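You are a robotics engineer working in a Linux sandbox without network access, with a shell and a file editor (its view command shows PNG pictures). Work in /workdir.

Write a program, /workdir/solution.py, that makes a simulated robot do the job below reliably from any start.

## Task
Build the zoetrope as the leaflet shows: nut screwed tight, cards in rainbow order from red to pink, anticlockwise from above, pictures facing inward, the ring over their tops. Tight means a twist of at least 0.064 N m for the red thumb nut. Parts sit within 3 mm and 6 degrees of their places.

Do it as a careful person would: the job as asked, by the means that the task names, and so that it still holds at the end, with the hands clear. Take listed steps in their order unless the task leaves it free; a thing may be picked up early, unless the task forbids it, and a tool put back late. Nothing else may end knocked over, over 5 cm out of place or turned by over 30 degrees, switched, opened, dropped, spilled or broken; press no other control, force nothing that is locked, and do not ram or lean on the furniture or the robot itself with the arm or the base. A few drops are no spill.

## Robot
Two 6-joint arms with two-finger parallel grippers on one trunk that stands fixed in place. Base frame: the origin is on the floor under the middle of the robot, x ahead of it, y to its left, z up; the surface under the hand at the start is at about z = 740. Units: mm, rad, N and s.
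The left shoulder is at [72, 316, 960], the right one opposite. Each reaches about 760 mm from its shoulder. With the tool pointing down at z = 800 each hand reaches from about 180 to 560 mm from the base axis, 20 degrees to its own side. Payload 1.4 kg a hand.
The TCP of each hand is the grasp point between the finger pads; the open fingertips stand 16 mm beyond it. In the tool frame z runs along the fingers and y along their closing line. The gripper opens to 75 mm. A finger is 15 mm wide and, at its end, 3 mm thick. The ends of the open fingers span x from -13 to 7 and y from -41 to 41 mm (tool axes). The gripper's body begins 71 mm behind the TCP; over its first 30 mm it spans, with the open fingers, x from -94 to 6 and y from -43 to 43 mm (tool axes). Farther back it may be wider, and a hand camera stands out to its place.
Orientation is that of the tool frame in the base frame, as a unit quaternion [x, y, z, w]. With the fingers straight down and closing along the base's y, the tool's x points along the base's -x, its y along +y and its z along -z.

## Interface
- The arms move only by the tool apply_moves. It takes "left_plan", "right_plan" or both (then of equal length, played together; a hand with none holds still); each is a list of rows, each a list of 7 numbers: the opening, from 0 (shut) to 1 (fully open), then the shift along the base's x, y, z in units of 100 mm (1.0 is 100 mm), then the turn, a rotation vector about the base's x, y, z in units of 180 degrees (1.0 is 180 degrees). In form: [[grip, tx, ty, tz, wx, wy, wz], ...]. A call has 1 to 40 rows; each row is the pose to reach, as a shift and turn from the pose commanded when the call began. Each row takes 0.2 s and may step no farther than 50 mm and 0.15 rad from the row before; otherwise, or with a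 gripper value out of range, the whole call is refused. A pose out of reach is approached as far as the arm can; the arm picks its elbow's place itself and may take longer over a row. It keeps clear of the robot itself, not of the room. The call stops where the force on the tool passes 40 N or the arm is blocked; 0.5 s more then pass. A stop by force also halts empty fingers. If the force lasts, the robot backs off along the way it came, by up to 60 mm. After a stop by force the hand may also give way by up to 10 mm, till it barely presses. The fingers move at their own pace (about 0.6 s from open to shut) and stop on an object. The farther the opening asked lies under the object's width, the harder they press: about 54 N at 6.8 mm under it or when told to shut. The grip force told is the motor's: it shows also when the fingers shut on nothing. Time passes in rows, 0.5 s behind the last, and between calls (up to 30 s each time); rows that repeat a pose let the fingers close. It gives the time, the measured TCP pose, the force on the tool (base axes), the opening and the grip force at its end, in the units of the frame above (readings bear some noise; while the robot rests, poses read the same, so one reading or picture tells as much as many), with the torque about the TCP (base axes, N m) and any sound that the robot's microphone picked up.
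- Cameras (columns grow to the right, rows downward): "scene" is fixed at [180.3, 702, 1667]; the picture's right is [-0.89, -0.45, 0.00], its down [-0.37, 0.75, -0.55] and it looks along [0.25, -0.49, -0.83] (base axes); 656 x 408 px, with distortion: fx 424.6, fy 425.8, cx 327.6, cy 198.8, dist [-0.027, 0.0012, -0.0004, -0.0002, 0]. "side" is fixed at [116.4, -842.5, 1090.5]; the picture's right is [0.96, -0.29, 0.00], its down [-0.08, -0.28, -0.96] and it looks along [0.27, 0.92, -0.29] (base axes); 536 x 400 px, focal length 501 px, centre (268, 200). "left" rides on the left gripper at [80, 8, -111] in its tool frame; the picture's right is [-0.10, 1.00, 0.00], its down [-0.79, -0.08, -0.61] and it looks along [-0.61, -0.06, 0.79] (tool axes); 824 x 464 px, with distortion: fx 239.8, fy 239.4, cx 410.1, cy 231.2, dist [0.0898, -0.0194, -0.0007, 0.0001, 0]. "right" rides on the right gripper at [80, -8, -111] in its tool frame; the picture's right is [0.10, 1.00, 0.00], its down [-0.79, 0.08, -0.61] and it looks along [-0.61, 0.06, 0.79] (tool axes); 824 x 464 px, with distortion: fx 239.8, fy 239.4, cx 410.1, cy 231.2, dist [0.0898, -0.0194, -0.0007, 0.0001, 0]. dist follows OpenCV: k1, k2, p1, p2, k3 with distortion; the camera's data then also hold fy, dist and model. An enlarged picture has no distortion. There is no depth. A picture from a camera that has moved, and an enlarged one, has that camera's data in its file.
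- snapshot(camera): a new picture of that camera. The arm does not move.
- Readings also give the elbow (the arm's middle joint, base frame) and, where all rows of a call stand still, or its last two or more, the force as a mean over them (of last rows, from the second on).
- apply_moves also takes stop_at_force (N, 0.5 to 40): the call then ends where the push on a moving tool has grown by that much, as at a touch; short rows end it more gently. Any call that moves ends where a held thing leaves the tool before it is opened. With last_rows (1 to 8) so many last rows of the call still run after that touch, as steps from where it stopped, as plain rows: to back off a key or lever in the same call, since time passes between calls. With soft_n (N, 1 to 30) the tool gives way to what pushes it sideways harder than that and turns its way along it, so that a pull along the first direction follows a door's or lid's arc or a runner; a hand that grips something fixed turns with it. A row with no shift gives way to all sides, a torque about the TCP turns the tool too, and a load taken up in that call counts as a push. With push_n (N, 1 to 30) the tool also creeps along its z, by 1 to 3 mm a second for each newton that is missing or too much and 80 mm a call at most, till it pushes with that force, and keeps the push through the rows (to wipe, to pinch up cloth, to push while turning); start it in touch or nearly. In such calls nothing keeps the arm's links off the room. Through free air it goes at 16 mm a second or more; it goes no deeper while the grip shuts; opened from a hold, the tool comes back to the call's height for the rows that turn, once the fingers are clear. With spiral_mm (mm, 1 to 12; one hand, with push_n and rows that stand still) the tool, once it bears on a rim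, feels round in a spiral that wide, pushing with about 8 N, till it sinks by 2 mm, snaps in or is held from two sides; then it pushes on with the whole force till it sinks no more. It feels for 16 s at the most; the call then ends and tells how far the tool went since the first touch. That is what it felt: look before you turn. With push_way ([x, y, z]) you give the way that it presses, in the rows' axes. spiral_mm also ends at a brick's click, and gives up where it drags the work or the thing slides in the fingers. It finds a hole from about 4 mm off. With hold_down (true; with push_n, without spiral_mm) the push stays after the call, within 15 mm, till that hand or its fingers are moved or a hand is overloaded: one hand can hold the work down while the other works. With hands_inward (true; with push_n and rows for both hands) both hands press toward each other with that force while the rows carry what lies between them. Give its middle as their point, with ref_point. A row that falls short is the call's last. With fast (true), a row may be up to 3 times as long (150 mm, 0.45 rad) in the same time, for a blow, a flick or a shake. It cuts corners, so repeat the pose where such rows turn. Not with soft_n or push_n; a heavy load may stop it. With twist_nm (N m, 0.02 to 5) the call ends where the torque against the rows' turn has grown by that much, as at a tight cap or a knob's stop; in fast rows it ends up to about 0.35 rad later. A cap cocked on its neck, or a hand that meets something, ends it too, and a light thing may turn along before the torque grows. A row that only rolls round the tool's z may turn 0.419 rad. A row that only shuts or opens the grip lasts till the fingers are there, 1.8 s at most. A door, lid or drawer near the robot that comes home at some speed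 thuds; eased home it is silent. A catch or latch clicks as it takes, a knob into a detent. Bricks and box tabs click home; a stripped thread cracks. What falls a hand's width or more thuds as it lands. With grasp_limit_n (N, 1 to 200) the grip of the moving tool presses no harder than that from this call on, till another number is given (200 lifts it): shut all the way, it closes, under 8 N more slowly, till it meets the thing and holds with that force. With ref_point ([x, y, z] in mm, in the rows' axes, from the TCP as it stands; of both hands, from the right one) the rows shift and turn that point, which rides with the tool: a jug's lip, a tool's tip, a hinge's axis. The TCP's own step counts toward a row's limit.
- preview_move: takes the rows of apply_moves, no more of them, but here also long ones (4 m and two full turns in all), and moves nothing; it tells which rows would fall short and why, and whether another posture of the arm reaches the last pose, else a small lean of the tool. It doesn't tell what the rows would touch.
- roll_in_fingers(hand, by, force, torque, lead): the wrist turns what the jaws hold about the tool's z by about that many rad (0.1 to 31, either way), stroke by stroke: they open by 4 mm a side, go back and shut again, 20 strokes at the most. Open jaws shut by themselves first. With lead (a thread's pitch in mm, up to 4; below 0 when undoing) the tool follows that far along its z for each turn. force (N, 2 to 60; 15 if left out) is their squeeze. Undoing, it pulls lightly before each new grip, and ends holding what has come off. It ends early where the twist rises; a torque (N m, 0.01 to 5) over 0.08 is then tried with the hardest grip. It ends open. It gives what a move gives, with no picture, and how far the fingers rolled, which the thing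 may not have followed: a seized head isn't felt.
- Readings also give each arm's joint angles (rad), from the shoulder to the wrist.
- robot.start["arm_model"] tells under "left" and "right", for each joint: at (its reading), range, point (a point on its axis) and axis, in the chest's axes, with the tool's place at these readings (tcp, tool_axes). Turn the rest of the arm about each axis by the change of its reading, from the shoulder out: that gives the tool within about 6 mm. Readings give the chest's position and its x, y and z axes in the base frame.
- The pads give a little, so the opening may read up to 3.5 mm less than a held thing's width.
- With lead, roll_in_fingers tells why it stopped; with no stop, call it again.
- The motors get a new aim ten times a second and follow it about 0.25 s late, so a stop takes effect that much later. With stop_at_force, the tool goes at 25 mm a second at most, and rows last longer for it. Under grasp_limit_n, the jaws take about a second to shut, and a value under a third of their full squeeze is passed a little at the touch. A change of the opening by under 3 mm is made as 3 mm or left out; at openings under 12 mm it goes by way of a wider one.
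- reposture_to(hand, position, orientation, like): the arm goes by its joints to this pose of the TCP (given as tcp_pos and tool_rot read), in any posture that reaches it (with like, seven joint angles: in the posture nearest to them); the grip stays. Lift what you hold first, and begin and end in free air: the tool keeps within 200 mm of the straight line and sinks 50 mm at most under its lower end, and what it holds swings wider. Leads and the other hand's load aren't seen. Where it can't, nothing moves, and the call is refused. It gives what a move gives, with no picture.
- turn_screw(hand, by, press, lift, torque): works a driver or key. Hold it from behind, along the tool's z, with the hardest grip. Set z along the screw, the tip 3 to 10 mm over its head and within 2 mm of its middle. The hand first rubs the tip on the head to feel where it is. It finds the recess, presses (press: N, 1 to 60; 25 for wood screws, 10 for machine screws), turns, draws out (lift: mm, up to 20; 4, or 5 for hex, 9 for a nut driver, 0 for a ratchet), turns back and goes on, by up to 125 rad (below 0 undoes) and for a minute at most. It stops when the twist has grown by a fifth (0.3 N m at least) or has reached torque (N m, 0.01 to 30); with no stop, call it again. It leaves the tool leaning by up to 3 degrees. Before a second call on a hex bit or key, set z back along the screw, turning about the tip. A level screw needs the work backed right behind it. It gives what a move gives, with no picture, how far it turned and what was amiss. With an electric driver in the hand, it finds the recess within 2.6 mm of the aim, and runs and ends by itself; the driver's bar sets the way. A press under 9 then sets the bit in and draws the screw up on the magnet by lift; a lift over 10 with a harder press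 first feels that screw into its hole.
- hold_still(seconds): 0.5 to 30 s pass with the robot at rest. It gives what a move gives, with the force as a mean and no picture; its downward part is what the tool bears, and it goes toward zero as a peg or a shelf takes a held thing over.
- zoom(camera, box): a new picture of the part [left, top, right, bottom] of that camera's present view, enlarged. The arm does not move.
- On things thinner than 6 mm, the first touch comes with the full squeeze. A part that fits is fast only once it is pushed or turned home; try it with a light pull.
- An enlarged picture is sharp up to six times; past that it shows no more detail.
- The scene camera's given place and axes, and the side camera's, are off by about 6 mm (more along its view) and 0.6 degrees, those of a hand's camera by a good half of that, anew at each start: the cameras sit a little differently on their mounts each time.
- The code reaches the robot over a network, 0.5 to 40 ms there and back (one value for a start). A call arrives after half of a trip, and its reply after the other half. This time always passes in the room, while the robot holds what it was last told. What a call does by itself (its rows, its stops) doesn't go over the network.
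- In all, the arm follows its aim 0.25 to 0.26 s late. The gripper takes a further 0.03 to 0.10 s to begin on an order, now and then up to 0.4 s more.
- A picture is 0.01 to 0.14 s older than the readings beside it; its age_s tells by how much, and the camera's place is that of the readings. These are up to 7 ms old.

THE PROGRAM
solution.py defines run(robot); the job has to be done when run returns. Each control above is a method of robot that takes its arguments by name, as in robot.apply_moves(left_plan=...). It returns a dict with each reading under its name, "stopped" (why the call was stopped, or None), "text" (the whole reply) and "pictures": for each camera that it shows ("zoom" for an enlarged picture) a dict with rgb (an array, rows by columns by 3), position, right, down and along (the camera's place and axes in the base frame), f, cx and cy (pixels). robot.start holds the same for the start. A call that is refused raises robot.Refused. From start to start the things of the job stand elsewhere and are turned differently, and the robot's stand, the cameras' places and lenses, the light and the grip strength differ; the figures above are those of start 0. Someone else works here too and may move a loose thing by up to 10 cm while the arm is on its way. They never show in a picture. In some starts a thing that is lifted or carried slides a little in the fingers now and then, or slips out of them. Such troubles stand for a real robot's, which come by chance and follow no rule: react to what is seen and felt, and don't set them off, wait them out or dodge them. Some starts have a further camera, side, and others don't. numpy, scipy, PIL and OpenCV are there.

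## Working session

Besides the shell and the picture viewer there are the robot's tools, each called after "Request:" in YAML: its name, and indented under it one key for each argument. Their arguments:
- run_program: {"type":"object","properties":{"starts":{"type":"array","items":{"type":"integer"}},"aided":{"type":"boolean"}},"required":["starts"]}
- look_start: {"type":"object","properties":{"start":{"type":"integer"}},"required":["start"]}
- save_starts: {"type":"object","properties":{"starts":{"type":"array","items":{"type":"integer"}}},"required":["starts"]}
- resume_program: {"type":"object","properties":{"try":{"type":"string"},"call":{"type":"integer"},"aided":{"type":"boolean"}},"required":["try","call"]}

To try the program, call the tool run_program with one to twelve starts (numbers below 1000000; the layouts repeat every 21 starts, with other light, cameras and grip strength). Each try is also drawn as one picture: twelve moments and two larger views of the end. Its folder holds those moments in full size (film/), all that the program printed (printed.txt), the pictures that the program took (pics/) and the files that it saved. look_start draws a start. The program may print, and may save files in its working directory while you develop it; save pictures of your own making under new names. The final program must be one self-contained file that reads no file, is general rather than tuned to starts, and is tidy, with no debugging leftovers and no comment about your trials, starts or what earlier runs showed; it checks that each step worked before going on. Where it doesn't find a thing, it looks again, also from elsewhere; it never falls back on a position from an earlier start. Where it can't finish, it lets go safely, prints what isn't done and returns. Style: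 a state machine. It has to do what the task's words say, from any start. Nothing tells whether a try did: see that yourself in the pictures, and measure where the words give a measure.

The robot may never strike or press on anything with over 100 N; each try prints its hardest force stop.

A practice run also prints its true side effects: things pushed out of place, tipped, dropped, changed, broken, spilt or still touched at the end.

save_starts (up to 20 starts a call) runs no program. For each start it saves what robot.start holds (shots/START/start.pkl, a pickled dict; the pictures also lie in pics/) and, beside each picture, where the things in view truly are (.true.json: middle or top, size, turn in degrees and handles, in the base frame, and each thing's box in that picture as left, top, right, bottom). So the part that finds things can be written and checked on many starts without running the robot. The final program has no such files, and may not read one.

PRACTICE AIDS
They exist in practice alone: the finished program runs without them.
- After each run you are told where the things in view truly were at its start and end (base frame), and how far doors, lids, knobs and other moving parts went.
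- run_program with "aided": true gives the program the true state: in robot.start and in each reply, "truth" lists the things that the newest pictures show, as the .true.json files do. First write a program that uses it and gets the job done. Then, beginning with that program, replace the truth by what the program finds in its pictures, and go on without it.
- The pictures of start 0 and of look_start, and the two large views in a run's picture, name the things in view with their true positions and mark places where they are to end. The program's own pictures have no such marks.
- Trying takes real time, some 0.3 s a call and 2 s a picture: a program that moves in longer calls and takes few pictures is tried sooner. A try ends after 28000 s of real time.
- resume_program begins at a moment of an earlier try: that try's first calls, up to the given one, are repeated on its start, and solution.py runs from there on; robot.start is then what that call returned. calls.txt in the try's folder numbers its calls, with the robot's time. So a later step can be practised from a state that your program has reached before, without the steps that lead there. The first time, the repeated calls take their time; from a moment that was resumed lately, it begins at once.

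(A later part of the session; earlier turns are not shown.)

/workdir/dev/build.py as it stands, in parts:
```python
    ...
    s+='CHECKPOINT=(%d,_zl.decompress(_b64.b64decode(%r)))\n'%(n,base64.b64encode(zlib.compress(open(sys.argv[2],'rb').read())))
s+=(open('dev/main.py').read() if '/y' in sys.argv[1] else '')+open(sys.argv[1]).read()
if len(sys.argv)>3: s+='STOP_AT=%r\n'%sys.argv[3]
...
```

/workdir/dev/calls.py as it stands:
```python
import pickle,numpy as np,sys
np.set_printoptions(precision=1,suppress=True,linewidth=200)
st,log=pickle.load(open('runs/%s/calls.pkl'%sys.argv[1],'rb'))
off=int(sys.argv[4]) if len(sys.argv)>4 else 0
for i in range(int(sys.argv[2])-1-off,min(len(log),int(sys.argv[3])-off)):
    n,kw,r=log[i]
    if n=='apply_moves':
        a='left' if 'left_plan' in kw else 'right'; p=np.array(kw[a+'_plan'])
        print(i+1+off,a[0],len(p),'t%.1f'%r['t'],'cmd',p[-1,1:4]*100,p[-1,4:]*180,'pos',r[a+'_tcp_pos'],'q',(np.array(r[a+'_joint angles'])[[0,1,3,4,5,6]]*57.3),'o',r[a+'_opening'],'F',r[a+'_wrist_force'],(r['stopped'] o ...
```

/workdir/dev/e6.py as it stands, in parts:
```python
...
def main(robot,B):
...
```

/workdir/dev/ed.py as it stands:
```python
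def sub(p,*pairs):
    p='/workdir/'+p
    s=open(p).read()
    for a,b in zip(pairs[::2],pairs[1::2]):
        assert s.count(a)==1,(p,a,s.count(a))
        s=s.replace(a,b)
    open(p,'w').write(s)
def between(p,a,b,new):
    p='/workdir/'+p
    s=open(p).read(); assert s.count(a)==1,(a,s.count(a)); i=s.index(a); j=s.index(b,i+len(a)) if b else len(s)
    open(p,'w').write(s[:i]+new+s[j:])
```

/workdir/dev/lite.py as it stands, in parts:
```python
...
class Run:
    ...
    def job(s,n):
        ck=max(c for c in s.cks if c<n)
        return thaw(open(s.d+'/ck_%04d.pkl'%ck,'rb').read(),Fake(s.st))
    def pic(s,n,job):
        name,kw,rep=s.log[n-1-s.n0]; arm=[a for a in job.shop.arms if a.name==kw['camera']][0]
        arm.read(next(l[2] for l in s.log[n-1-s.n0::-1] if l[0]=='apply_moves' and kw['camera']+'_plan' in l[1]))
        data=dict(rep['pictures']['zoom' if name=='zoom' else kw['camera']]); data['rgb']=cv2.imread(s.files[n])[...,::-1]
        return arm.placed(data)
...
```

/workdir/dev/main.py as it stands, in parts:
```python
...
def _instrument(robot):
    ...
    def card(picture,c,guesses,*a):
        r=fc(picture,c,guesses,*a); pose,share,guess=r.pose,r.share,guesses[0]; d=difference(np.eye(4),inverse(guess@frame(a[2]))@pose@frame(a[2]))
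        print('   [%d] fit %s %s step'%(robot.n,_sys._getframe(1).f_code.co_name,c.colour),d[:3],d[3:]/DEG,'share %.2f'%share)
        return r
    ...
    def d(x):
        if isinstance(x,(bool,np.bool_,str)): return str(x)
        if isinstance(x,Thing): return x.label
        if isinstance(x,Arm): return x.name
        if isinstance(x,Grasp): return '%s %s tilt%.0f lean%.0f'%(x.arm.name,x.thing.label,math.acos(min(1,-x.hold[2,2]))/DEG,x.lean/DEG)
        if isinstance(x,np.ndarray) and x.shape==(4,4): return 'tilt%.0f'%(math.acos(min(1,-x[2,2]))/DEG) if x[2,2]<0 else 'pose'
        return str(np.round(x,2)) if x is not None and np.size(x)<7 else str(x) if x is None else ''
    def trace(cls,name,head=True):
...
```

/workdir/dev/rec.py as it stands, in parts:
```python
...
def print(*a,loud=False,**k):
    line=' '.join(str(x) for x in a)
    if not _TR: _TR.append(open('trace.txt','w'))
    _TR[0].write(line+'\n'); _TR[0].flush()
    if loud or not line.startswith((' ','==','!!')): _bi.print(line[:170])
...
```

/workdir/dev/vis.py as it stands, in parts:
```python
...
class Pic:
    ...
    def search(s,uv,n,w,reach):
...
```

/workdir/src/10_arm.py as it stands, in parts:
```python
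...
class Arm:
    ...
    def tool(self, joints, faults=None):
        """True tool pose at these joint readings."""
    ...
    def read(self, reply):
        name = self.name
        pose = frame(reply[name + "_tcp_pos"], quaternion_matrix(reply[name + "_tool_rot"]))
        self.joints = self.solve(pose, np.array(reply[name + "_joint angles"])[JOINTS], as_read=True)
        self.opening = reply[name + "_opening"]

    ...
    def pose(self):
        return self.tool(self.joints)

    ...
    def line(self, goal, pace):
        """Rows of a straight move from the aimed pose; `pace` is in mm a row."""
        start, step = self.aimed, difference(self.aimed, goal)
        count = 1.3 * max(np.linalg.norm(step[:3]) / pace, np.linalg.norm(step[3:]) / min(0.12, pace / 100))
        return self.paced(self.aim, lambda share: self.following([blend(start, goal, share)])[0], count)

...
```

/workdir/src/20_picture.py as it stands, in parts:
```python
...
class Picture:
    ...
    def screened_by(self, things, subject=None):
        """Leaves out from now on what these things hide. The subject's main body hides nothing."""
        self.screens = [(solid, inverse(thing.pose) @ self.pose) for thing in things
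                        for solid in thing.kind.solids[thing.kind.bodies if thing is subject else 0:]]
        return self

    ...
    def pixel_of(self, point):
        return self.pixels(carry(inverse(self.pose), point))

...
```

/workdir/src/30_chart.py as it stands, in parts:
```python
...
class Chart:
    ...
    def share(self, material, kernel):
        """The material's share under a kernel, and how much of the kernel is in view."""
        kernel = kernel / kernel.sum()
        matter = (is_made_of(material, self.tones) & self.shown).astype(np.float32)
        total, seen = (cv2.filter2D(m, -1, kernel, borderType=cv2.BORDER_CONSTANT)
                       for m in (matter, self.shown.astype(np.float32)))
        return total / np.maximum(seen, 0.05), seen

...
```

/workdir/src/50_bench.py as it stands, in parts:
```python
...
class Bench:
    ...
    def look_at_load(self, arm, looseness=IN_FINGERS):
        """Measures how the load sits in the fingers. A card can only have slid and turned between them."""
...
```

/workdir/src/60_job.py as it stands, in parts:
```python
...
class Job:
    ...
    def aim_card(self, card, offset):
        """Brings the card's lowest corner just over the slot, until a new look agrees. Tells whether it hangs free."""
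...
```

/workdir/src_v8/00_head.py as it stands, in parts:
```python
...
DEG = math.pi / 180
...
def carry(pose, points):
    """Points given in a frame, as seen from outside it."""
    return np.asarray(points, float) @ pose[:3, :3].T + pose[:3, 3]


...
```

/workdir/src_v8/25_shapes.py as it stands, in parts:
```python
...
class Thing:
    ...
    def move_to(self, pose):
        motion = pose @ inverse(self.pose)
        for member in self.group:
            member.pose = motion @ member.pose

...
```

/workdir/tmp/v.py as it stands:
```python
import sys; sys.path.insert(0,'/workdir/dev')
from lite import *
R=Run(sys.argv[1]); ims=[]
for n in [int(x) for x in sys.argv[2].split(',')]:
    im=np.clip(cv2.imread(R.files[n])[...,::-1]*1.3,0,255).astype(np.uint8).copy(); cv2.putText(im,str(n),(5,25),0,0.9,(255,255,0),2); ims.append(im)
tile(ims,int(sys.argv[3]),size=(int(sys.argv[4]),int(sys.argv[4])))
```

Request:
run_program:
  starts: [80,95,67,49,48,54]

```text
start 80: the program ran to its end; ended at 813 s after 542 calls; force stops 0; side effects: none; picture: runs/050_start80/film.png
truly, at the start (base frame, mm): spindle stand middle [518.0, 119.0, 797.0], turned -153.0 degrees; brass collar middle [447.0, -5.0, 746.0], turned 65.0 degrees; brass collar middle [649.0, 140.0, 746.0], turned 12.0 degrees; slotted turntable middle [614.0, -61.0, 760.0], turned -90.0 degrees; red picture card middle [451.0, 383.0, 788.0], turned 97.0 degrees; orange picture card middle [665.0, 433.0, 788.0], turned 116.0 degrees; yellow picture card middle [436.0, 514.0, 788.0], turned 97.0 degrees; green picture card middle [608.0, 552.0, 788.0], turned 116.0 degrees; teal picture card middle [693.0, 373.0, 788.0], turned 116.0 degrees; blue picture card middle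 [428.0, 580.0, 788.0], turned 97.0 degrees; purple picture card middle [636.0, 492.0, 788.0], turned 116.0 degrees; pink picture card middle [443.0, 449.0, 788.0], turned 97.0 degrees; black rim ring middle [536.0, -299.0, 748.0], turned 36.0 degrees; red thumb nut middle [385.0, 22.0, 747.0], turned -151.0 degrees; card rack middle [441.0, 482.0, 749.0], turned -83.0 degrees
truly, at the end (base frame, mm): spindle stand middle [405.0, 126.0, 797.0], turned -171.0 degrees; brass collar middle [405.0, 126.0, 786.0], turned 84.0 degrees; brass collar middle [405.0, 126.0, 838.0], turned 133.0 degrees; slotted turntable middle [405.0, 126.0, 812.0], turned 51.0 degrees; red picture card middle [451.0, 383.0, 788.0], turned 97.0 degrees; orange picture card middle [538.0, 382.0, 787.0], turned 95.0 degrees; yellow picture card middle [435.0, 514.0, 788.0], turned 97.0 degrees; green picture card middle [448.0, 12.0, 741.0], turned -162.0 degrees; teal picture card middle [458.0, 84.0, 838.0], turned 51.0 degrees; blue picture card middle [473.0, 134.0, 838.0], turned 96.0 degrees; purple picture card middle [533.0, 447.0, 788.0], turned 95.0 degrees; pink picture card middle [443.0, 449.0, 788.0], turned 97.0 degrees; black rim ring middle [536.0, -299.0, 748.0], turned 36.0 degrees; red thumb nut middle [405.0, 126.0, 852.0], turned -49.0 degrees; card rack middle [440.0, 482.0, 749.0], turned -83.0 degrees; card rack middle [538.0, 415.0, 749.0], turned -85.0 degrees
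check_part: the green card is not on its seat
find_part: the green card stands neither in its slot nor in its rack
find_part: the green card stands neither in its slot nor in its rack
find_part: the green card stands neither in its slot nor in its rack
find_part: the green card stands neither in its slot nor in its rack
find_part: the green card stands neither in its slot nor in its rack
find_part: the green card stands neither in its slot nor in its rack
find_part: the green card stands neither in its slot nor in its rack
Not done: the step 'find_part' and those after it.

start 95: the program ran to its end; ended at 1176 s after 837 calls; force stops 0; side effects: none; picture: runs/050_start95/film.png
truly, at the start (base frame, mm): spindle stand middle [472.0, 174.0, 797.0], turned -88.0 degrees; brass collar middle [530.0, 41.0, 746.0], turned 34.0 degrees; brass collar middle [585.0, 222.0, 746.0], turned -10.0 degrees; slotted turntable middle [709.0, 27.0, 760.0], turned -10.0 degrees; red picture card middle [460.0, 295.0, 788.0], turned 92.0 degrees; orange picture card middle [699.0, 243.0, 788.0], turned 111.0 degrees; yellow picture card middle [454.0, 427.0, 788.0], turned 92.0 degrees; green picture card middle [651.0, 366.0, 788.0], turned 111.0 degrees; teal picture card middle [722.0, 181.0, 788.0], turned 111.0 degrees; blue picture card middle [451.0, 493.0, 788.0], turned 92.0 degrees; purple picture card middle [675.0, 305.0, 788.0], turned 111.0 degrees; pink picture card middle [457.0, 361.0, 788.0], turned 92.0 degrees; black rim ring middle [510.0, -320.0, 748.0], turned -170.0 degrees; red thumb nut middle [743.0, -104.0, 747.0], turned 170.0 degrees; card rack middle [457.0, 394.0, 749.0], turned -88.0 degrees
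truly, at the end (base frame, mm): spindle stand middle [458.0, 156.0, 797.0], turned -117.0 degrees; brass collar middle [458.0, 156.0, 786.0], turned 17.0 degrees; brass collar middle [458.0, 156.0, 838.0], turned 56.0 degrees; slotted turntable middle [458.0, 156.0, 812.0], turned 30.0 degrees; red picture card middle [523.0, 138.0, 838.0], turned 75.0 degrees; orange picture card middle [517.0, 190.0, 838.0], turned 120.0 degrees; yellow picture card middle [475.0, 222.0, 838.0], turned 165.0 degrees; green picture card middle [424.0, 215.0, 838.0], turned -150.0 degrees; teal picture card middle [392.0, 174.0, 838.0], turned -105.0 degrees; blue picture card middle [398.0, 122.0, 838.0], turned -60.0 degrees; purple picture card middle [439.0, 91.0, 838.0], turned -15.0 degrees; pink picture card middle [492.0, 97.0, 838.0], turned 30.0 degrees; black rim ring middle [458.0, 156.0, 877.0], turned 142.0 degrees; red thumb nut middle [458.0, 156.0, 852.0], turned -17.0 degrees; card rack middle [455.0, 394.0, 749.0], turned -88.0 degrees; card rack middle [556.0, 297.0, 749.0], turned -90.0 degrees
return_rack: the rack cannot be pushed back
return_rack: the rack cannot be pushed back
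return_rack: the rack cannot be pushed back
return_rack: the rack cannot be pushed back
return_rack: the rack cannot be pushed back
return_rack: the rack cannot be pushed back
return_rack: the rack cannot be pushed back
return_rack: the rack cannot be pushed back
return_rack: the rack cannot be pushed back
return_rack: the rack cannot be pushed back
Not done: the step 'return_rack' and those after it.

start 67: the program ran to its end; ended at 861 s after 608 calls; force stops 0; side effects: none; picture: runs/050_start67/film.png
truly, at the start (base frame, mm): spindle stand middle [499.0, 79.0, 797.0], turned -165.0 degrees; brass collar middle [412.0, -41.0, 746.0], turned 136.0 degrees; brass collar middle [380.0, 177.0, 746.0], turned -74.0 degrees; slotted turntable middle [650.0, -125.0, 760.0], turned -89.0 degrees; red picture card middle [406.0, 253.0, 788.0], turned 86.0 degrees; orange picture card middle [595.0, 299.0, 788.0], turned 89.0 degrees; yellow picture card middle [416.0, 385.0, 788.0], turned 86.0 degrees; green picture card middle [598.0, 431.0, 788.0], turned 89.0 degrees; teal picture card middle [594.0, 233.0, 788.0], turned 89.0 degrees; blue picture card middle [421.0, 450.0, 788.0], turned 86.0 degrees; purple picture card middle [597.0, 365.0, 788.0], turned 89.0 degrees; pink picture card middle [411.0, 319.0, 788.0], turned 86.0 degrees; black rim ring middle [445.0, -344.0, 748.0], turned 65.0 degrees; red thumb nut middle [515.0, -67.0, 747.0], turned 57.0 degrees; card rack middle [415.0, 352.0, 749.0], turned -94.0 degrees
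truly, at the end (base frame, mm): spindle stand middle [413.0, 91.0, 797.0], turned 171.0 degrees; brass collar middle [413.0, 91.0, 838.0], turned 92.0 degrees; slotted turntable middle [413.0, 91.0, 812.0], turned -114.0 degrees; red picture card middle [386.0, 30.0, 839.0], turned -24.0 degrees; orange picture card middle [438.0, 27.0, 839.0], turned 21.0 degrees; yellow picture card middle [475.0, 64.0, 838.0], turned 66.0 degrees; green picture card middle [476.0, 116.0, 838.0], turned 111.0 degrees; teal picture card middle [440.0, 154.0, 838.0], turned 157.0 degrees; blue picture card middle [388.0, 154.0, 838.0], turned -159.0 degrees; purple picture card middle [350.0, 118.0, 838.0], turned -114.0 degrees; pink picture card middle [349.0, 66.0, 838.0], turned -68.0 degrees; black rim ring middle [445.0, -344.0, 748.0], turned 65.0 degrees; red thumb nut middle [413.0, 91.0, 852.0], turned -146.0 degrees; card rack middle [415.0, 352.0, 749.0], turned -94.0 degrees; card rack middle [545.0, 331.0, 749.0], turned -93.0 degrees

start 49: the program ran to its end; ended at 980 s after 703 calls; force stops 0; side effects: none; picture: runs/050_start49/film.png
truly, at the start (base frame, mm): spindle stand middle [496.0, 147.0, 797.0], turned -180.0 degrees; brass collar middle [460.0, 301.0, 746.0], turned 131.0 degrees; brass collar middle [632.0, -70.0, 746.0], turned -106.0 degrees; slotted turntable middle [673.0, 116.0, 760.0], turned -173.0 degrees; red picture card middle [405.0, 385.0, 788.0], turned 85.0 degrees; orange picture card middle [580.0, 464.0, 788.0], turned 118.0 degrees; yellow picture card middle [418.0, 516.0, 788.0], turned 85.0 degrees; green picture card middle [519.0, 581.0, 788.0], turned 118.0 degrees; teal picture card middle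 [610.0, 405.0, 788.0], turned 118.0 degrees; blue picture card middle [424.0, 582.0, 788.0], turned 85.0 degrees; purple picture card middle [549.0, 522.0, 788.0], turned 118.0 degrees; pink picture card middle [412.0, 450.0, 788.0], turned 85.0 degrees; black rim ring middle [473.0, -270.0, 748.0], turned 90.0 degrees; red thumb nut middle [520.0, 38.0, 747.0], turned 53.0 degrees; card rack middle [416.0, 483.0, 749.0], turned -95.0 degrees; card rack middle [566.0, 494.0, 749.0], turned -62.0 degrees
truly, at the end (base frame, mm): spindle stand middle [402.0, 80.0, 797.0], turned 134.0 degrees; brass collar middle [402.0, 80.0, 786.0], turned 76.0 degrees; brass collar middle [403.0, 80.0, 838.0], turned 35.0 degrees; slotted turntable middle [403.0, 80.0, 812.0], turned -72.0 degrees; red picture card middle [338.0, 60.0, 838.0], turned -72.0 degrees; orange picture card middle [371.0, 21.0, 839.0], turned -27.0 degrees; yellow picture card middle [423.0, 15.0, 838.0], turned 18.0 degrees; green picture card middle [463.0, 49.0, 838.0], turned 63.0 degrees; teal picture card middle [468.0, 100.0, 838.0], turned 108.0 degrees; blue picture card middle [434.0, 140.0, 838.0], turned 153.0 degrees; purple picture card middle [382.0, 145.0, 838.0], turned -162.0 degrees; pink picture card middle [342.0, 111.0, 838.0], turned -117.0 degrees; black rim ring middle [473.0, -270.0, 748.0], turned 90.0 degrees; red thumb nut middle [402.0, 80.0, 852.0], turned -3.0 degrees; easel head bar middle [555.0, -745.0, 747.0], turned 0.0 degrees; rinsing cup middle [625.0, -660.0, 765.0], turned -90.0 degrees

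start 48: the program ran to its end; ended at 873 s after 648 calls; force stops 0; side effects: none; picture: runs/050_start48/film.png
truly, at the start (base frame, mm): spindle stand middle [521.0, 53.0, 797.0], turned -99.0 degrees; brass collar middle [383.0, 201.0, 746.0], turned 81.0 degrees; brass collar middle [676.0, -275.0, 746.0], turned 158.0 degrees; slotted turntable middle [559.0, -115.0, 760.0], turned -89.0 degrees; red picture card middle [464.0, 314.0, 788.0], turned 108.0 degrees; orange picture card middle [561.0, 323.0, 788.0], turned 94.0 degrees; yellow picture card middle [424.0, 440.0, 788.0], turned 108.0 degrees; green picture card middle [551.0, 455.0, 788.0], turned 94.0 degrees; teal picture card middle [566.0, 258.0, 788.0], turned 94.0 degrees; blue picture card middle [404.0, 503.0, 788.0], turned 108.0 degrees; purple picture card middle [556.0, 389.0, 788.0], turned 94.0 degrees; pink picture card middle [444.0, 377.0, 788.0], turned 108.0 degrees; black rim ring middle [475.0, -351.0, 748.0], turned 4.0 degrees; red thumb nut middle [415.0, 77.0, 747.0], turned -90.0 degrees; card rack middle [435.0, 409.0, 749.0], turned -72.0 degrees; card rack middle [560.0, 356.0, 749.0], turned -86.0 degrees
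truly, at the end (base frame, mm): spindle stand middle [410.0, 56.0, 797.0], turned -138.0 degrees; brass collar middle [410.0, 56.0, 786.0], turned 36.0 degrees; brass collar middle [410.0, 56.0, 838.0], turned 137.0 degrees; slotted turntable middle [410.0, 56.0, 812.0], turned -124.0 degrees; red picture card middle [372.0, 1.0, 838.0], turned -34.0 degrees; orange picture card middle [423.0, -10.0, 838.0], turned 11.0 degrees; yellow picture card middle [467.0, 19.0, 838.0], turned 56.0 degrees; green picture card middle [477.0, 70.0, 838.0], turned 101.0 degrees; teal picture card middle [448.0, 112.0, 838.0], turned 146.0 degrees; blue picture card middle [397.0, 123.0, 838.0], turned -169.0 degrees; purple picture card middle [354.0, 94.0, 838.0], turned -124.0 degrees; pink picture card middle [343.0, 44.0, 838.0], turned -79.0 degrees; black rim ring middle [410.0, 58.0, 877.0], turned -4.0 degrees; red thumb nut middle [410.0, 56.0, 852.0], turned -120.0 degrees; card rack middle [435.0, 409.0, 749.0], turned -72.0 degrees; card rack middle [560.0, 356.0, 749.0], turned -87.0 degrees
The zoetrope is built.

start 54: the program ran to its end; ended at 992 s after 765 calls; force stops 0; side effects: none; picture: runs/050_start54/film.png
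truly, at the start (base frame, mm): spindle stand middle [612.0, 108.0, 797.0], turned 161.0 degrees; brass collar middle [629.0, -25.0, 746.0], turned 27.0 degrees; brass collar middle [388.0, 151.0, 746.0], turned 166.0 degrees; slotted turntable middle [444.0, -164.0, 760.0], turned -178.0 degrees; red picture card middle [427.0, 283.0, 788.0], turned 108.0 degrees; orange picture card middle [563.0, 329.0, 788.0], turned 81.0 degrees; yellow picture card middle [385.0, 409.0, 788.0], turned 108.0 degrees; green picture card middle [582.0, 460.0, 788.0], turned 81.0 degrees; teal picture card middle [553.0, 264.0, 788.0], turned 81.0 degrees; blue picture card middle [364.0, 471.0, 788.0], turned 108.0 degrees; purple picture card middle [572.0, 395.0, 788.0], turned 81.0 degrees; pink picture card middle [406.0, 346.0, 788.0], turned 108.0 degrees; black rim ring middle [389.0, -375.0, 748.0], turned 153.0 degrees; red thumb nut middle [491.0, 112.0, 747.0], turned 169.0 degrees; card rack middle [397.0, 378.0, 749.0], turned -72.0 degrees; card rack middle [569.0, 362.0, 749.0], turned -99.0 degrees
truly, at the end (base frame, mm): spindle stand middle [364.0, 57.0, 797.0], turned 112.0 degrees; brass collar middle [364.0, 58.0, 838.0], turned 13.0 degrees; brass collar middle [365.0, 58.0, 786.0], turned 120.0 degrees; slotted turntable middle [364.0, 58.0, 812.0], turned 178.0 degrees; red picture card middle [413.0, 104.0, 838.0], turned 133.0 degrees; orange picture card middle [366.0, 125.0, 838.0], turned 178.0 degrees; yellow picture card middle [318.0, 107.0, 838.0], turned -137.0 degrees; green picture card middle [296.0, 61.0, 838.0], turned -92.0 degrees; teal picture card middle [314.0, 12.0, 838.0], turned -47.0 degrees; blue picture card middle [361.0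, -10.0, 838.0], turned -2.0 degrees; purple picture card middle [410.0, 8.0, 838.0], turned 43.0 degrees; pink picture card middle [432.0, 55.0, 838.0], turned 88.0 degrees; black rim ring middle [365.0, 58.0, 877.0], turned 174.0 degrees; red thumb nut middle [364.0, 57.0, 852.0], turned 144.0 degrees; card rack middle [397.0, 378.0, 749.0], turned -72.0 degrees; card rack middle [550.0, 346.0, 749.0], turned -99.0 degrees
The zoetrope is built.
```

```bash
cd /workdir; python3 - <<'E'
import sys; sys.path.insert(0,'dev')
from ed import *
sub('dev/main.py',"        if isinstance(x,Arm): return x.name\n","        if isinstance(x,Arm): return x.name\n        if isinstance(x,Push): return 'bend%.0f tilt%.0f play%.0f'%(x.bend/DEG,x.tilt/DEG,x.play)\n")
E
awk '/pick\(left green/{f=1} f' runs/050_start80/trace.txt | cut -c1-170 | head -90
```

```text
 [448 t=648] pick(left green card tilt24 lean3)
   [451] fit look rack step [ 2.65 -1.81  1.27] [-0.03 -0.18 -0.1 ] share 1.00 at [553.73 404.69 741.27]
   [452] fit standing_card green step [-1.28  1.11 -0.35] [-3.69 -0.02  0.41] share 0.88
== checkpoint 460 t=666 next: insert_card (cpu 1)
   [462] fit look_at_load green step [ 5.21  0.05 -4.46] [0.34 0.96 0.01] share 0.67
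   [463] fit look turntable step [-0.79 -1.25  2.97] [-0.03 -0.09 -0.  ] share 1.00 at [409.61 113.89 794.97]
   [463] fit slots share 0.97 at [409.9  113.88 794.66] yaw 81.7
 [464 t=676] aim_card(green card, 0)
   [466] fit look_at_load green step [-0.68 -0.05  0.62] [0.61 0.07 0.01] share 0.82
   [467] fit look turntable step [-1.16 -0.02  2.74] [ 0.18 -0.01  0.  ] share 1.00 at [409.47 112.68 794.74]
   [467] fit slots share 0.97 at [409.62 112.55 794.54] yaw 81.8
  [467] card_corners -> [-21.8    1.54   5.    23.74   1.21  11.44] lag [-0.4   0.39  0.01]
   [469] fit look_at_load green step [ 0.11 -0.03  0.08] [ 0.47 -0.29  0.01] share 0.88
   [470] fit look turntable step [ 0.46 -0.57  2.98] [ 0.16 -0.02  0.  ] share 1.00 at [409.88 112.86 794.98]
   [470] fit slots share 0.97 at [410.14 112.8  794.62] yaw 81.9
  [470] card_corners -> [-20.35   0.05   2.72  25.14   0.08   9.51] lag [-0.4   0.87 -0.77]
  [470] aim_card -> True lag [-0.4   0.87 -0.77]
  [470] card_corners -> [-20.35   0.05   2.72  25.14   0.08   9.51] lag [-0.4   0.87 -0.77]
   [473] fit look turntable step [ 2.01 -0.31  3.21] [-0.03 -0.49 -0.  ] share 1.00 at [410.45 114.68 795.21]
   [473] fit slots share 0.98 at [410.85 114.92 793.93] yaw 83.6
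  [473] card_corners -> [-25.8   -0.93  -5.83  20.09  -4.04  -5.27] lag [ 1.97 -0.36  2.02]
  [473] enter_slot -> True lag [ 1.97 -0.36  2.02]
== checkpoint 473 t=684 next: seat_card (cpu 3)
  [474] card_corners -> [-10.55  -5.35  -9.35  35.42  -5.3   -7.44] lag [ 8.47 -4.65 11.01]
  [478] card_corners -> [-19.73   0.15 -16.87  26.27   0.62 -16.4 ] lag [2.43 0.23 3.26]
== checkpoint 481 t=693 next: check_part (cpu 0)
   [482] fit look turntable step [-2.64  1.72  3.77] [ 0.16 -0.02  0.  ] share 0.96 at [408.81 113.51 795.77]
   [482] fit slots share 0.92 at [409.25 113.65 795.22] yaw 93.6
   [483] fit standing_card green step [-0.11  0.   -9.28] [-0.   -0.07 -0.  ] share 0.00
  [483] take_in -> False lag [ 0.48  0.3  -2.09]
!! TROUBLE at call 483
check_part: the green card is not on its seat
== checkpoint 485 t=696 next: find_part (cpu 0)
   [489] fit look turntable step [2.88 0.51 3.99] [ 0.15 -0.07  0.  ] share 0.97 at [408.27 116.46 795.99]
   [489] fit slots share 0.96 at [408.75 116.27 795.51] yaw 94.0
   [490] fit standing_card green step [ 0.   -0.13 -0.  ] [ 0.6  -0.    0.07] share 0.02
  [490] take_in -> False lag [1.22 0.04 0.52]
   [493] fit standing_card green step [ 5.8  -1.09  1.06] [-4.07  0.25  0.03] share 0.06
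!! TROUBLE at call 493
find_part: the green card stands neither in its slot nor in its rack
== checkpoint 493 t=708 next: find_part (cpu 0)
   [497] fit look turntable step [0.32 0.3  4.01] [0.11 0.01 0.  ] share 0.94 at [408.15 116.51 796.01]
   [497] fit slots share 0.93 at [408.53 116.3  795.33] yaw 94.0
   [498] fit standing_card green step [ 0.17 -0.29  9.  ] [1.25 0.09 0.06] share 0.03
  [498] take_in -> False lag [ 0.44  0.87 -0.36]
   [501] fit standing_card green step [ 2.46 -1.22  0.42] [-5.77  0.1   0.05] share 0.15
!! TROUBLE at call 501
find_part: the green card stands neither in its slot nor in its rack
== checkpoint 501 t=725 next: find_part (cpu 0)
   [505] fit look turntable step [-0.81  0.77  4.08] [0.12 0.06 0.  ] share 0.95 at [407.52 115.45 796.08]
   [505] fit slots share 0.97 at [407.95 115.34 795.33] yaw 93.9
   [506] fit standing_card green step [0.   0.59 0.01] [ 1.96  0.   -0.4 ] share 0.04
  [506] take_in -> False lag [ 0.27  0.7  -0.85]
   [509] fit standing_card green step [ 3.61 -0.55  0.65] [-1.47  0.15  0.09] share 0.10
!! TROUBLE at call 509
find_part: the green card stands neither in its slot nor in its rack
== checkpoint 509 t=742 next: find_part (cpu 0)
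   [513] fit look turntable step [ 0.96 -0.32  4.03] [ 0.1   0.11 -0.  ] share 0.91 at [407.89 116.32 796.03]
   [513] fit slots share 0.96 at [408.28 116.12 795.37] yaw 93.9
   [514] fit standing_card green step [ 0.15 -0.24  8.21] [0.88 0.08 0.04] share 0.03
  [514] take_in -> False lag [ 0.89  1.35 -0.64]
   [517] fit standing_card green step [-0.    0.15 -0.  ] [-1.93  0.    0.03] share 0.12
!! TROUBLE at call 517
find_part: the green card stands neither in its slot nor in its rack
== checkpoint 517 t=758 next: find_part (cpu 0)
   [521] fit look turntable step [-0.28  0.17  4.11] [0.2 0.1 0. ] share 0.97 at [407.83 115.82 796.11]
   [521] fit slots share 0.97 at [408.29 115.7  795.33] yaw 93.9
   [522] fit standing_card green step [0.   0.45 0.01] [ 1.89  0.   -0.31] share 0.04
  [522] take_in -> False lag [ 0.19 -0.21 -1.28]
   [525] fit standing_card green step [-0.   -1.37  0.02] [-5.32  0.    0.08] share 0.11
!! TROUBLE at call 525
find_part: the green card stands neither in its slot nor in its rack
== checkpoint 525 t=775 next: find_part (cpu 0)
   [529] fit look turntable step [ 0.76 -0.08  4.28] [0.18 0.12 0.  ] share 0.94 at [407.95 116.46 796.28]
   [529] fit slots share 0.95 at [408.34 116.23 795.57] yaw 94.0
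   [530] fit standing_card green step [0.15 0.52 7.8 ] [-2.56  0.08 -0.18] share 0.03
  [530] take_in -> False lag [-0.14  1.67  0.3 ]
   [533] fit standing_card green step [ 5.88 -1.68  1.07] [-6.6   0.25  0.11] share 0.16
!! TROUBLE at call 533
find_part: the green card stands neither in its slot nor in its rack
== checkpoint 533 t=791 next: find_part (cpu 0)
   [537] fit look turntable step [-0.48  0.24  4.04] [0.15 0.06 0.  ] share 0.95 at [407.81 115.7  796.04]
   [537] fit slots share 0.96 at [408.24 115.6  795.35] yaw 93.9
   [538] fit standing_card green step [-0.   0.2 -0. ] [ 0.9  -0.   -0.14] share 0.00
  [538] take_in -> False lag [ 0.06  0.17 -0.39]
   [541] fit standing_card green step [-0.    0.07 -0.  ] [-1.25  0.    0.03] share 0.10
!! TROUBLE at call 541
find_part: the green card stands neither in its slot nor in its rack
Not done: the step 'find_part' and those after it.
```

```bash
cd /workdir; grep -n "look rack\|haul(" runs/050_start95/trace.txt | cut -c1-150; grep "checkpoint.*return_rack" runs/050_start95/trace.txt | head -1;  grep -A3 "haul(.*card" runs/050_start95/trace.txt | tail -1; grep -A6 "haul(.*card" runs/050_start95/trace.txt | grep checkpoint
```

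```text
205: [359 t=565] haul(left purple card tilt0 lean36, pose)
206:   [362] fit look rack step [ 2.13 -3.53 -0.42] [ 0.04 -0.    0.58] share 0.77 at [694.29 272.7  739.58]
208:   [377] fit look rack step [-2.04 -2.07  1.37] [ 0.03 -0.13  0.78] share 0.86 at [561.86 298.21 741.37]
211:   [380] fit look rack step [ 0.76 -1.5   0.5 ] [ 0.01 -0.01  0.35] share 0.89 at [462.86 392.18 740.5 ]
237:   [410] fit look rack step [-2.19  0.19  0.96] [0.03 0.11 0.29] share 1.00 at [561.68 296.01 740.96]
271:   [444] fit look rack step [-0.5  -0.36  0.51] [ 0.01 -0.12 -0.37] share 0.93 at [562.05 295.52 740.51]
313:   [485] fit look rack step [1.16 0.92 0.15] [ 0.03 -0.05  0.45] share 1.00 at [461.88 393.3  740.15]
347:   [517] fit look rack step [-3.38 -0.08  0.82] [-0.05  0.02 -0.12] share 0.88 at [562.16 292.14 740.82]
377:   [549] fit look rack step [-2.58 -0.09 -0.29] [ 0.03 -0.01 -0.24] share 1.00 at [462.1  390.73 739.71]
419:   [589] fit look rack step [-1.59  0.27 -0.28] [ 0.03 -0.02  0.14] share 0.95 at [461.91 389.13 739.72]
473:   [647] fit look rack step [2.39 1.55 1.38] [-0.    0.04 -0.48] share 0.96 at [560.6  294.53 741.38]
475:   [650] fit look rack step [0.87 0.01 1.29] [-0.01  0.04  0.18] share 1.00 at [560.6  295.4  741.29]
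== checkpoint 707 t=1003 next: return_rack (cpu 1)
   [377] fit look rack step [-2.04 -2.07  1.37] [ 0.03 -0.13  0.78] share 0.86 at [561.86 298.21 741.37]
== checkpoint 377 t=623 next: take_card (cpu 24)
```

```bash
cd /workdir; python3 dev/calls.py 050_start80 462 484 2>&1 | cut -c1-200 | grep -v "zoom\|snapshot" | head -40; python3 tmp/v.py 050_start80 462,469,470,473,482,483 3 560
```

```text
464 l 6 t675.7 cmd [-2.3 24.2 -5.9] [-0.7 -0.9 -0.8] pos [379.7, 73.1, 901.7] q [ 38.2  14.6 107.4  33.3 103.9  28.6] o 2.0 F [3.0, -2.6, -0.4] 
465 l 2 t676.6 cmd [-0.8 -0.6 -8. ] [ 0.1 -0.3 -0.1] pos [378.5, 72.3, 894.6] q [ 38.6  14.9 108.8  31.4 104.2  28.3] o 2.0 F [0.3, -0.5, 2.4] 
468 l 1 t678.1 cmd [ 1.2 -1.1 -1.5] [-0.4  0.1  0.4] pos [379.7, 71.7, 892.3] q [ 38.5  15.1 109.2  30.6 104.2  28.8] o 2.0 F [-0.3, 0.8, 1.9] 
471 l 5 t680.1 cmd [-0.2  0.1 -6.2] [0. 0. 0.] pos [380.1, 70.8, 887.5] q [ 38.6  15.7 109.6  29.5 104.2  28.8] o 2.0 F [-0.5, 1.3, 0.6] 
472 l 14 t683.5 cmd [ 5.2 -0.2 -5.9] [ 0.8  8.2 -1.9] pos [387.2, 70.4, 882.9] q [ 35.8  22.  100.6  38.2  98.4  26. ] o 2.0 F [-2.7, 1.7, 4.5] 
474 l 6 t685.5 cmd [  5.5  -0.7 -12. ] [1.6 0.1 4.1] pos [399.7, 65.5, 879.3] q [ 36.1  24.1  98.5  37.5 101.1  29.5] o 2.0 F [-1.3, 1.2, 16.1] 
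475 l 1 t686.2 cmd [ 0.1 -0.1  4. ] [-0. -0. -0.] pos [400.0, 65.2, 880.1] q [ 36.2  24.2  98.3  37.7 101.2  29.7] o 2.0 F [-3.6, 3.2, 10.5] 
476 l 1 t687.1 cmd [0. 0. 0.] [0. 0. 0.] pos [393.8, 69.2, 874.0] q [ 36.2  24.8  98.5  39.  101.3  29.7] o 8.2 F [-0.3, 0.3, 2.0] 
477 l 1 t688.0 cmd [0. 0. 0.] [0. 0. 0.] pos [392.9, 69.9, 873.4] q [ 36.2  24.9  98.5  39.3 101.3  30.1] o 2.0 F [1.2, -0.3, -0.2] 
478 l 2 t689.0 cmd [-0.1  0.1 -4. ] [-0.  0.  0.] pos [393.2, 70.3, 872.1] q [ 36.1  24.8  98.9  38.7 101.3  30.1] o 2.0 F [2.6, -1.4, 7.9] 
479 l 1 t689.7 cmd [ 0.1 -0.1  4. ] [-0. -0. -0.] pos [392.8, 70.2, 873.0] q [ 36.2  24.8  98.7  39.  101.3  30.1] o 2.0 F [-1.5, 0.5, 0.9] 
480 l 1 t690.7 cmd [0. 0. 0.] [0. 0. 0.] pos [392.1, 70.6, 873.3] q [ 36.1  24.9  98.3  39.7 101.2  30.1] o 17.2 F [0.2, 0.0, -0.2] 
481 l 7 t692.6 cmd [-13.9   0.9  35.7] [ 0.  -0.5  0.6] pos [377.2, 71.2, 906.7] q [ 37.2  20.2  97.1  45.7 101.3  31.5] o 17.2 F [2.3, -0.2, -1.3] 
484 l 1 t695.1 cmd [0. 0. 0.] [0. 0. 0.] pos [377.0, 70.9, 906.9] q [ 37.4  20.1  97.2  45.7 101.7  31.5] o 29.2 F [2.1, -0.3, -1.2] 
```

View /workdir/tmp/m.png

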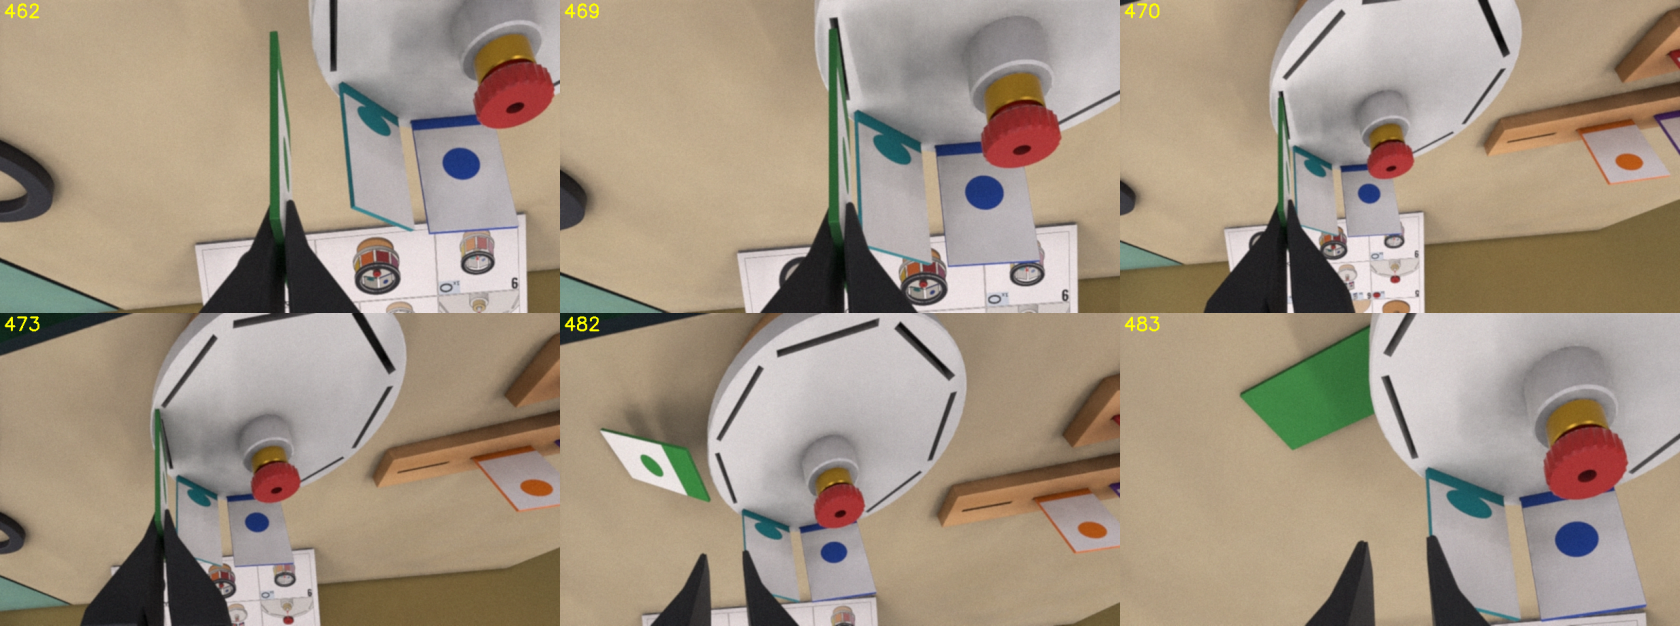

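```bash
cd /workdir; cat > tmp/e80.py <<'E'
import re,glob,numpy as np
np.set_printoptions(precision=1,suppress=True,linewidth=200)
rows=[]
for f in sorted(glob.glob('/workdir/runs/04[2-9]_*/trace.txt')+glob.glob('/workdir/runs/05*/trace.txt')):
    L=open(f).read().split('\n'); yaw=[]
    for i,l in enumerate(L):
        m=re.search(r'fit slots share.*yaw ([-\d.]+)',l)
        if m: yaw.append(float(m[1]))
        m=re.search(r'\[(\d+)\] enter_slot -> (\w+) lag \[(.*?)\]',l)
        if m:
            c=[float(x) for x in re.search(r'\[([^\]]*)\] lag',L[i-1])[1].split()]
            seats=[]; ok=None
            for k in L[i+1:i+30]:
                if 'card_corners' in k: seats.append([float(x) for x in re.search(r'\[([^\]]*)\] lag',k)[1].split()]+[float(re.search(r'lag \[(.*?)\]',k)[1].split()[2])])
                if 'take_in' in k: ok='True' in k; break
                if 'aim_card(' in k: break
            sgn=np.sign(c[0])
            rows.append((f.split('/')[-2],int(m[1]),m[2]=='True',ok,c,float(m[3].split()[2]),(yaw[-1]-yaw[-2])*sgn,seats,sgn))
good=[r for r in rows if r[2] and r[3]]
print(len(rows),len(good))
A=np.array([[ (r[4][0]+r[4][3])/2*r[8],r[4][1],r[4][4],r[4][2],r[4][5],r[5],r[6]] for r in good])
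print('xmean ynear yfar znear zfar heldup turn'); print(np.percentile(A,[0,1,5,50,95,99,100],axis=0))
print('seat first'); S=np.array([[ (r[7][0][0]+r[7][0][3])/2*r[8],r[7][0][1],r[7][0][4],r[7][0][2],r[7][0][5],r[7][0][6],len(r[7])] for r in good if r[7]]); print(np.percentile(S,[0,1,5,50,95,99,100],axis=0))
for r in rows:
    if not(r[2] and r[3]) or len(r[7])>1 or abs(r[4][4])>1.8 or r[6]<0.5: print(r[0],r[1],r[2],r[3],np.array(r[4]),r[5],'turn %.1f'%r[6],[np.array(s) for s in r[7]] if r[2] else '')
E
python3 tmp/e80.py
```

```text
241 230
xmean ynear yfar znear zfar heldup turn
[[ -3.   -1.2  -1.  -12.8 -11.8  -2.2 -25.3]
 [ -2.9  -1.1  -0.9 -12.1 -11.1  -1.9 -18.3]
 [ -2.3  -0.8  -0.7 -11.4 -10.6  -1.3   0.8]
 [ -1.1  -0.1   0.  -10.2  -9.3  -0.3   2.8]
 [ -0.1   0.5   0.8  -9.   -8.    0.6  16.5]
 [  0.8   0.9   1.3  -8.5  -7.6   1.2  24.6]
 [  1.2   1.4   1.3  -7.9  -7.3   1.9  25.7]]
seat first
[[ -3.6  -1.9  -1.8 -19.8 -19.6   0.3   1. ]
 [ -3.   -1.6  -1.2 -19.6 -19.3   0.6   1. ]
 [ -2.4  -0.9  -0.8 -19.2 -18.9   0.9   1. ]
 [ -0.8   0.1   0.1 -18.5 -18.1   1.7   1. ]
 [  0.2   0.9   1.  -17.3 -16.9   2.8   1. ]
 [  0.8   1.1   1.3 -16.9 -16.5   3.2   1. ]
 [  1.2   1.4   1.6 -14.6 -13.9   5.6   1. ]]
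042_start29 641 True True [ 23.9   0.  -10.6 -22.1  -0.3  -9.7] -0.49 turn -18.4 [array([ 21.9,   0.8, -17.3, -24.1,   0.7, -17.1,   2.8])]
042_start59 562 False None [ 24.1   0.1  -4.  -21.9   0.3  -3.8] 4.79 turn 2.6 
042_start59 703 True True [-22.6   0.  -10.3  23.4  -0.2 -10. ] -0.91 turn -25.3 [array([-23.8,   0.5, -17. ,  22.2,   0.5, -17.1,   3. ])]
044_start53 599 False None [-23.    0.3  -5.8  22.9   0.4  -5. ] 1.07 turn 1.9 
045_start30 422 False None [ 24.    1.8  -2.5 -21.8  -2.   -0.9] 5.16 turn -2.3 
045_start30 695 False None [ 11.3  -3.9  -5.8 -34.7  -3.1  -3.9] 6.1 turn 25.5 
045_start30 722 True False [ 14.   -1.5  -7.2 -31.9  -2.   -5.3] 4.79 turn 0.0 [array([  1.3,  -3. ,  -9.2, -44.5,  -3.1,  -5.8,  11.7]), array([ 13.3,   1.7, -15.2, -32.7,   1.7, -13.4,   5.4])]
045_start31 761 True True [ 22.8   0.1  -9.9 -23.2  -0.5  -8.9] 0.43 turn -16.0 [array([ 22.3,   0. , -18.6, -23.6,  -0.4, -18.5,   1.4])]
045_start74 677 True True [ 24.1   0.1 -10.2 -21.8  -0.4  -9.5] -0.72 turn -15.9 [array([ 22.6,   0.7, -17.3, -23.4,   0.4, -17.1,   2.8])]
046_start35 559 False None [-20.6  -2.8  -4.3  25.4  -1.9  -3.9] 4.37 turn 2.5 
046_start35 650 True True [ 23.6   0.4 -10.8 -22.4  -0.6 -10. ] -0.95 turn -17.4 [array([ 21.9,   0.4, -17.8, -24.1,  -0.3, -17.5,   2.3])]
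046_start40 596 True True [ 23.2  -0.3 -10.7 -22.8  -0.9  -9.8] -0.63 turn -17.0 [array([ 21.9,   0. , -18.4, -24.1,  -0.2, -17.9,   1.8])]
047_start22 637 True True [ 22.7  -0.  -10.7 -23.3  -0.5  -9.9] -0.78 turn -17.2 [array([ 22.1,   0.3, -18. , -23.9,  -0. , -17.9,   2. ])]
047_start26 393 False None [-24.5   0.9  -4.4  21.5   1.4  -4.7] 3.33 turn 3.2 
047_start26 411 False None [-25.4   1.4  -4.   20.6   1.8  -4.3] 3.8 turn 3.1 
048_start50 646 True True [ 22.4   0.5  -9.3 -23.6  -0.1  -8.2] 0.53 turn -17.2 [array([ 21.6,   0.5, -18.1, -24.4,   0. , -17.7,   2.1])]
048_start51 633 True True [ 23.3  -0.   -9.5 -22.7  -0.6  -8.7] 0.13 turn -16.2 [array([ 22.1,   0.4, -17.7, -23.9,  -0.1, -17.3,   2.5])]
048_start65 430 False None [-22.6  -3.3  -2.7  23.4  -3.6  -2. ] 4.61 turn 0.7 
048_start80 611 True True [-22.2  -0.3 -10.4  23.8  -0.3  -9.7] -0.09 turn -23.1 [array([-21.9,  -0.7, -17.3,  24.1,  -0.7, -16.7,   3. ])]
050_start80 473 True False [-25.8  -0.9  -5.8  20.1  -4.   -5.3] 2.02 turn -1.7 [array([-10.6,  -5.3,  -9.3,  35.4,  -5.3,  -7.4,  11. ]), array([-19.7,   0.1, -16.9,  26.3,   0.6, -16.4,   3.3])]
050_start95 677 False None [ 24.8  -2.8  -5.4 -21.2  -3.2  -4.6] 3.44 turn -18.0 
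050_start95 701 True True [ 23.3   0.   -9.5 -22.7  -0.1  -8.4] 0.39 turn -17.9 [array([ 22.9,  -0. , -18.5, -23.1,  -0.2, -18.1,   1.6])]
```

```bash
cd /workdir; cat > tmp/o80.py <<'E'
import sys; sys.path.insert(0,'/workdir/dev')
from lite import *
np.set_printoptions(precision=2,suppress=True)
R=Run('050_start80'); job=R.job(462); shop=job.shop; arm=shop.arms[0]; card=arm.load; nominal=arm.hold.copy()
ims=[]
for n in (462,466,469):
    p=R.pic(n,job); card.move_to(arm.pose@arm.hold); p.screened_by(shop.things,card)
    shop.close_up=lambda a,t,b=0: p
    shop.look_at_load(arm)
    im=np.clip(cv2.imread(R.files[n])[...,::-1]*1.6,0,255).astype(np.uint8).copy()
    print(n,im.shape)
    K=3; im=cv2.resize(im,None,fx=K,fy=K,interpolation=cv2.INTER_CUBIC)
    pts=[(-23,0,0),(-23,0,85),(23,0,85)]
    for hold,col,dx in ((nominal,(255,255,0),-1),(arm.hold,(255,0,255),1)):
        for q in pts:
            u=(p.pixel_of(carry(p.tool@hold,q))+0.5)*K
            cv2.line(im,(int(u[0]+dx*25),int(u[1])),(int(u[0]+dx*70),int(u[1])),col,1)
    u=(p.pixel_of(carry(p.tool@arm.hold,(-23,0,85)))*K).astype(int)
    crop=im[max(0,u[1]-250):u[1]+450,u[0]-130:u[0]+130]
    ims.append(cv2.copyMakeBorder(crop,0,700-len(crop),0,0,0))
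    u=(p.pixel_of(carry(p.tool@arm.hold,(-23,0,0)))*K).astype(int)
    crop=im[max(0,u[1]-100):u[1]+600,u[0]-130:u[0]+130]
    ims.append(cv2.copyMakeBorder(crop,0,700-len(crop),0,0,0))
cv2.imwrite('/workdir/tmp/m.png',np.hstack(ims)[...,::-1])
E
python3 tmp/o80.py
```

```text
462 (460, 824, 3)
466 (460, 824, 3)
469 (460, 824, 3)
```

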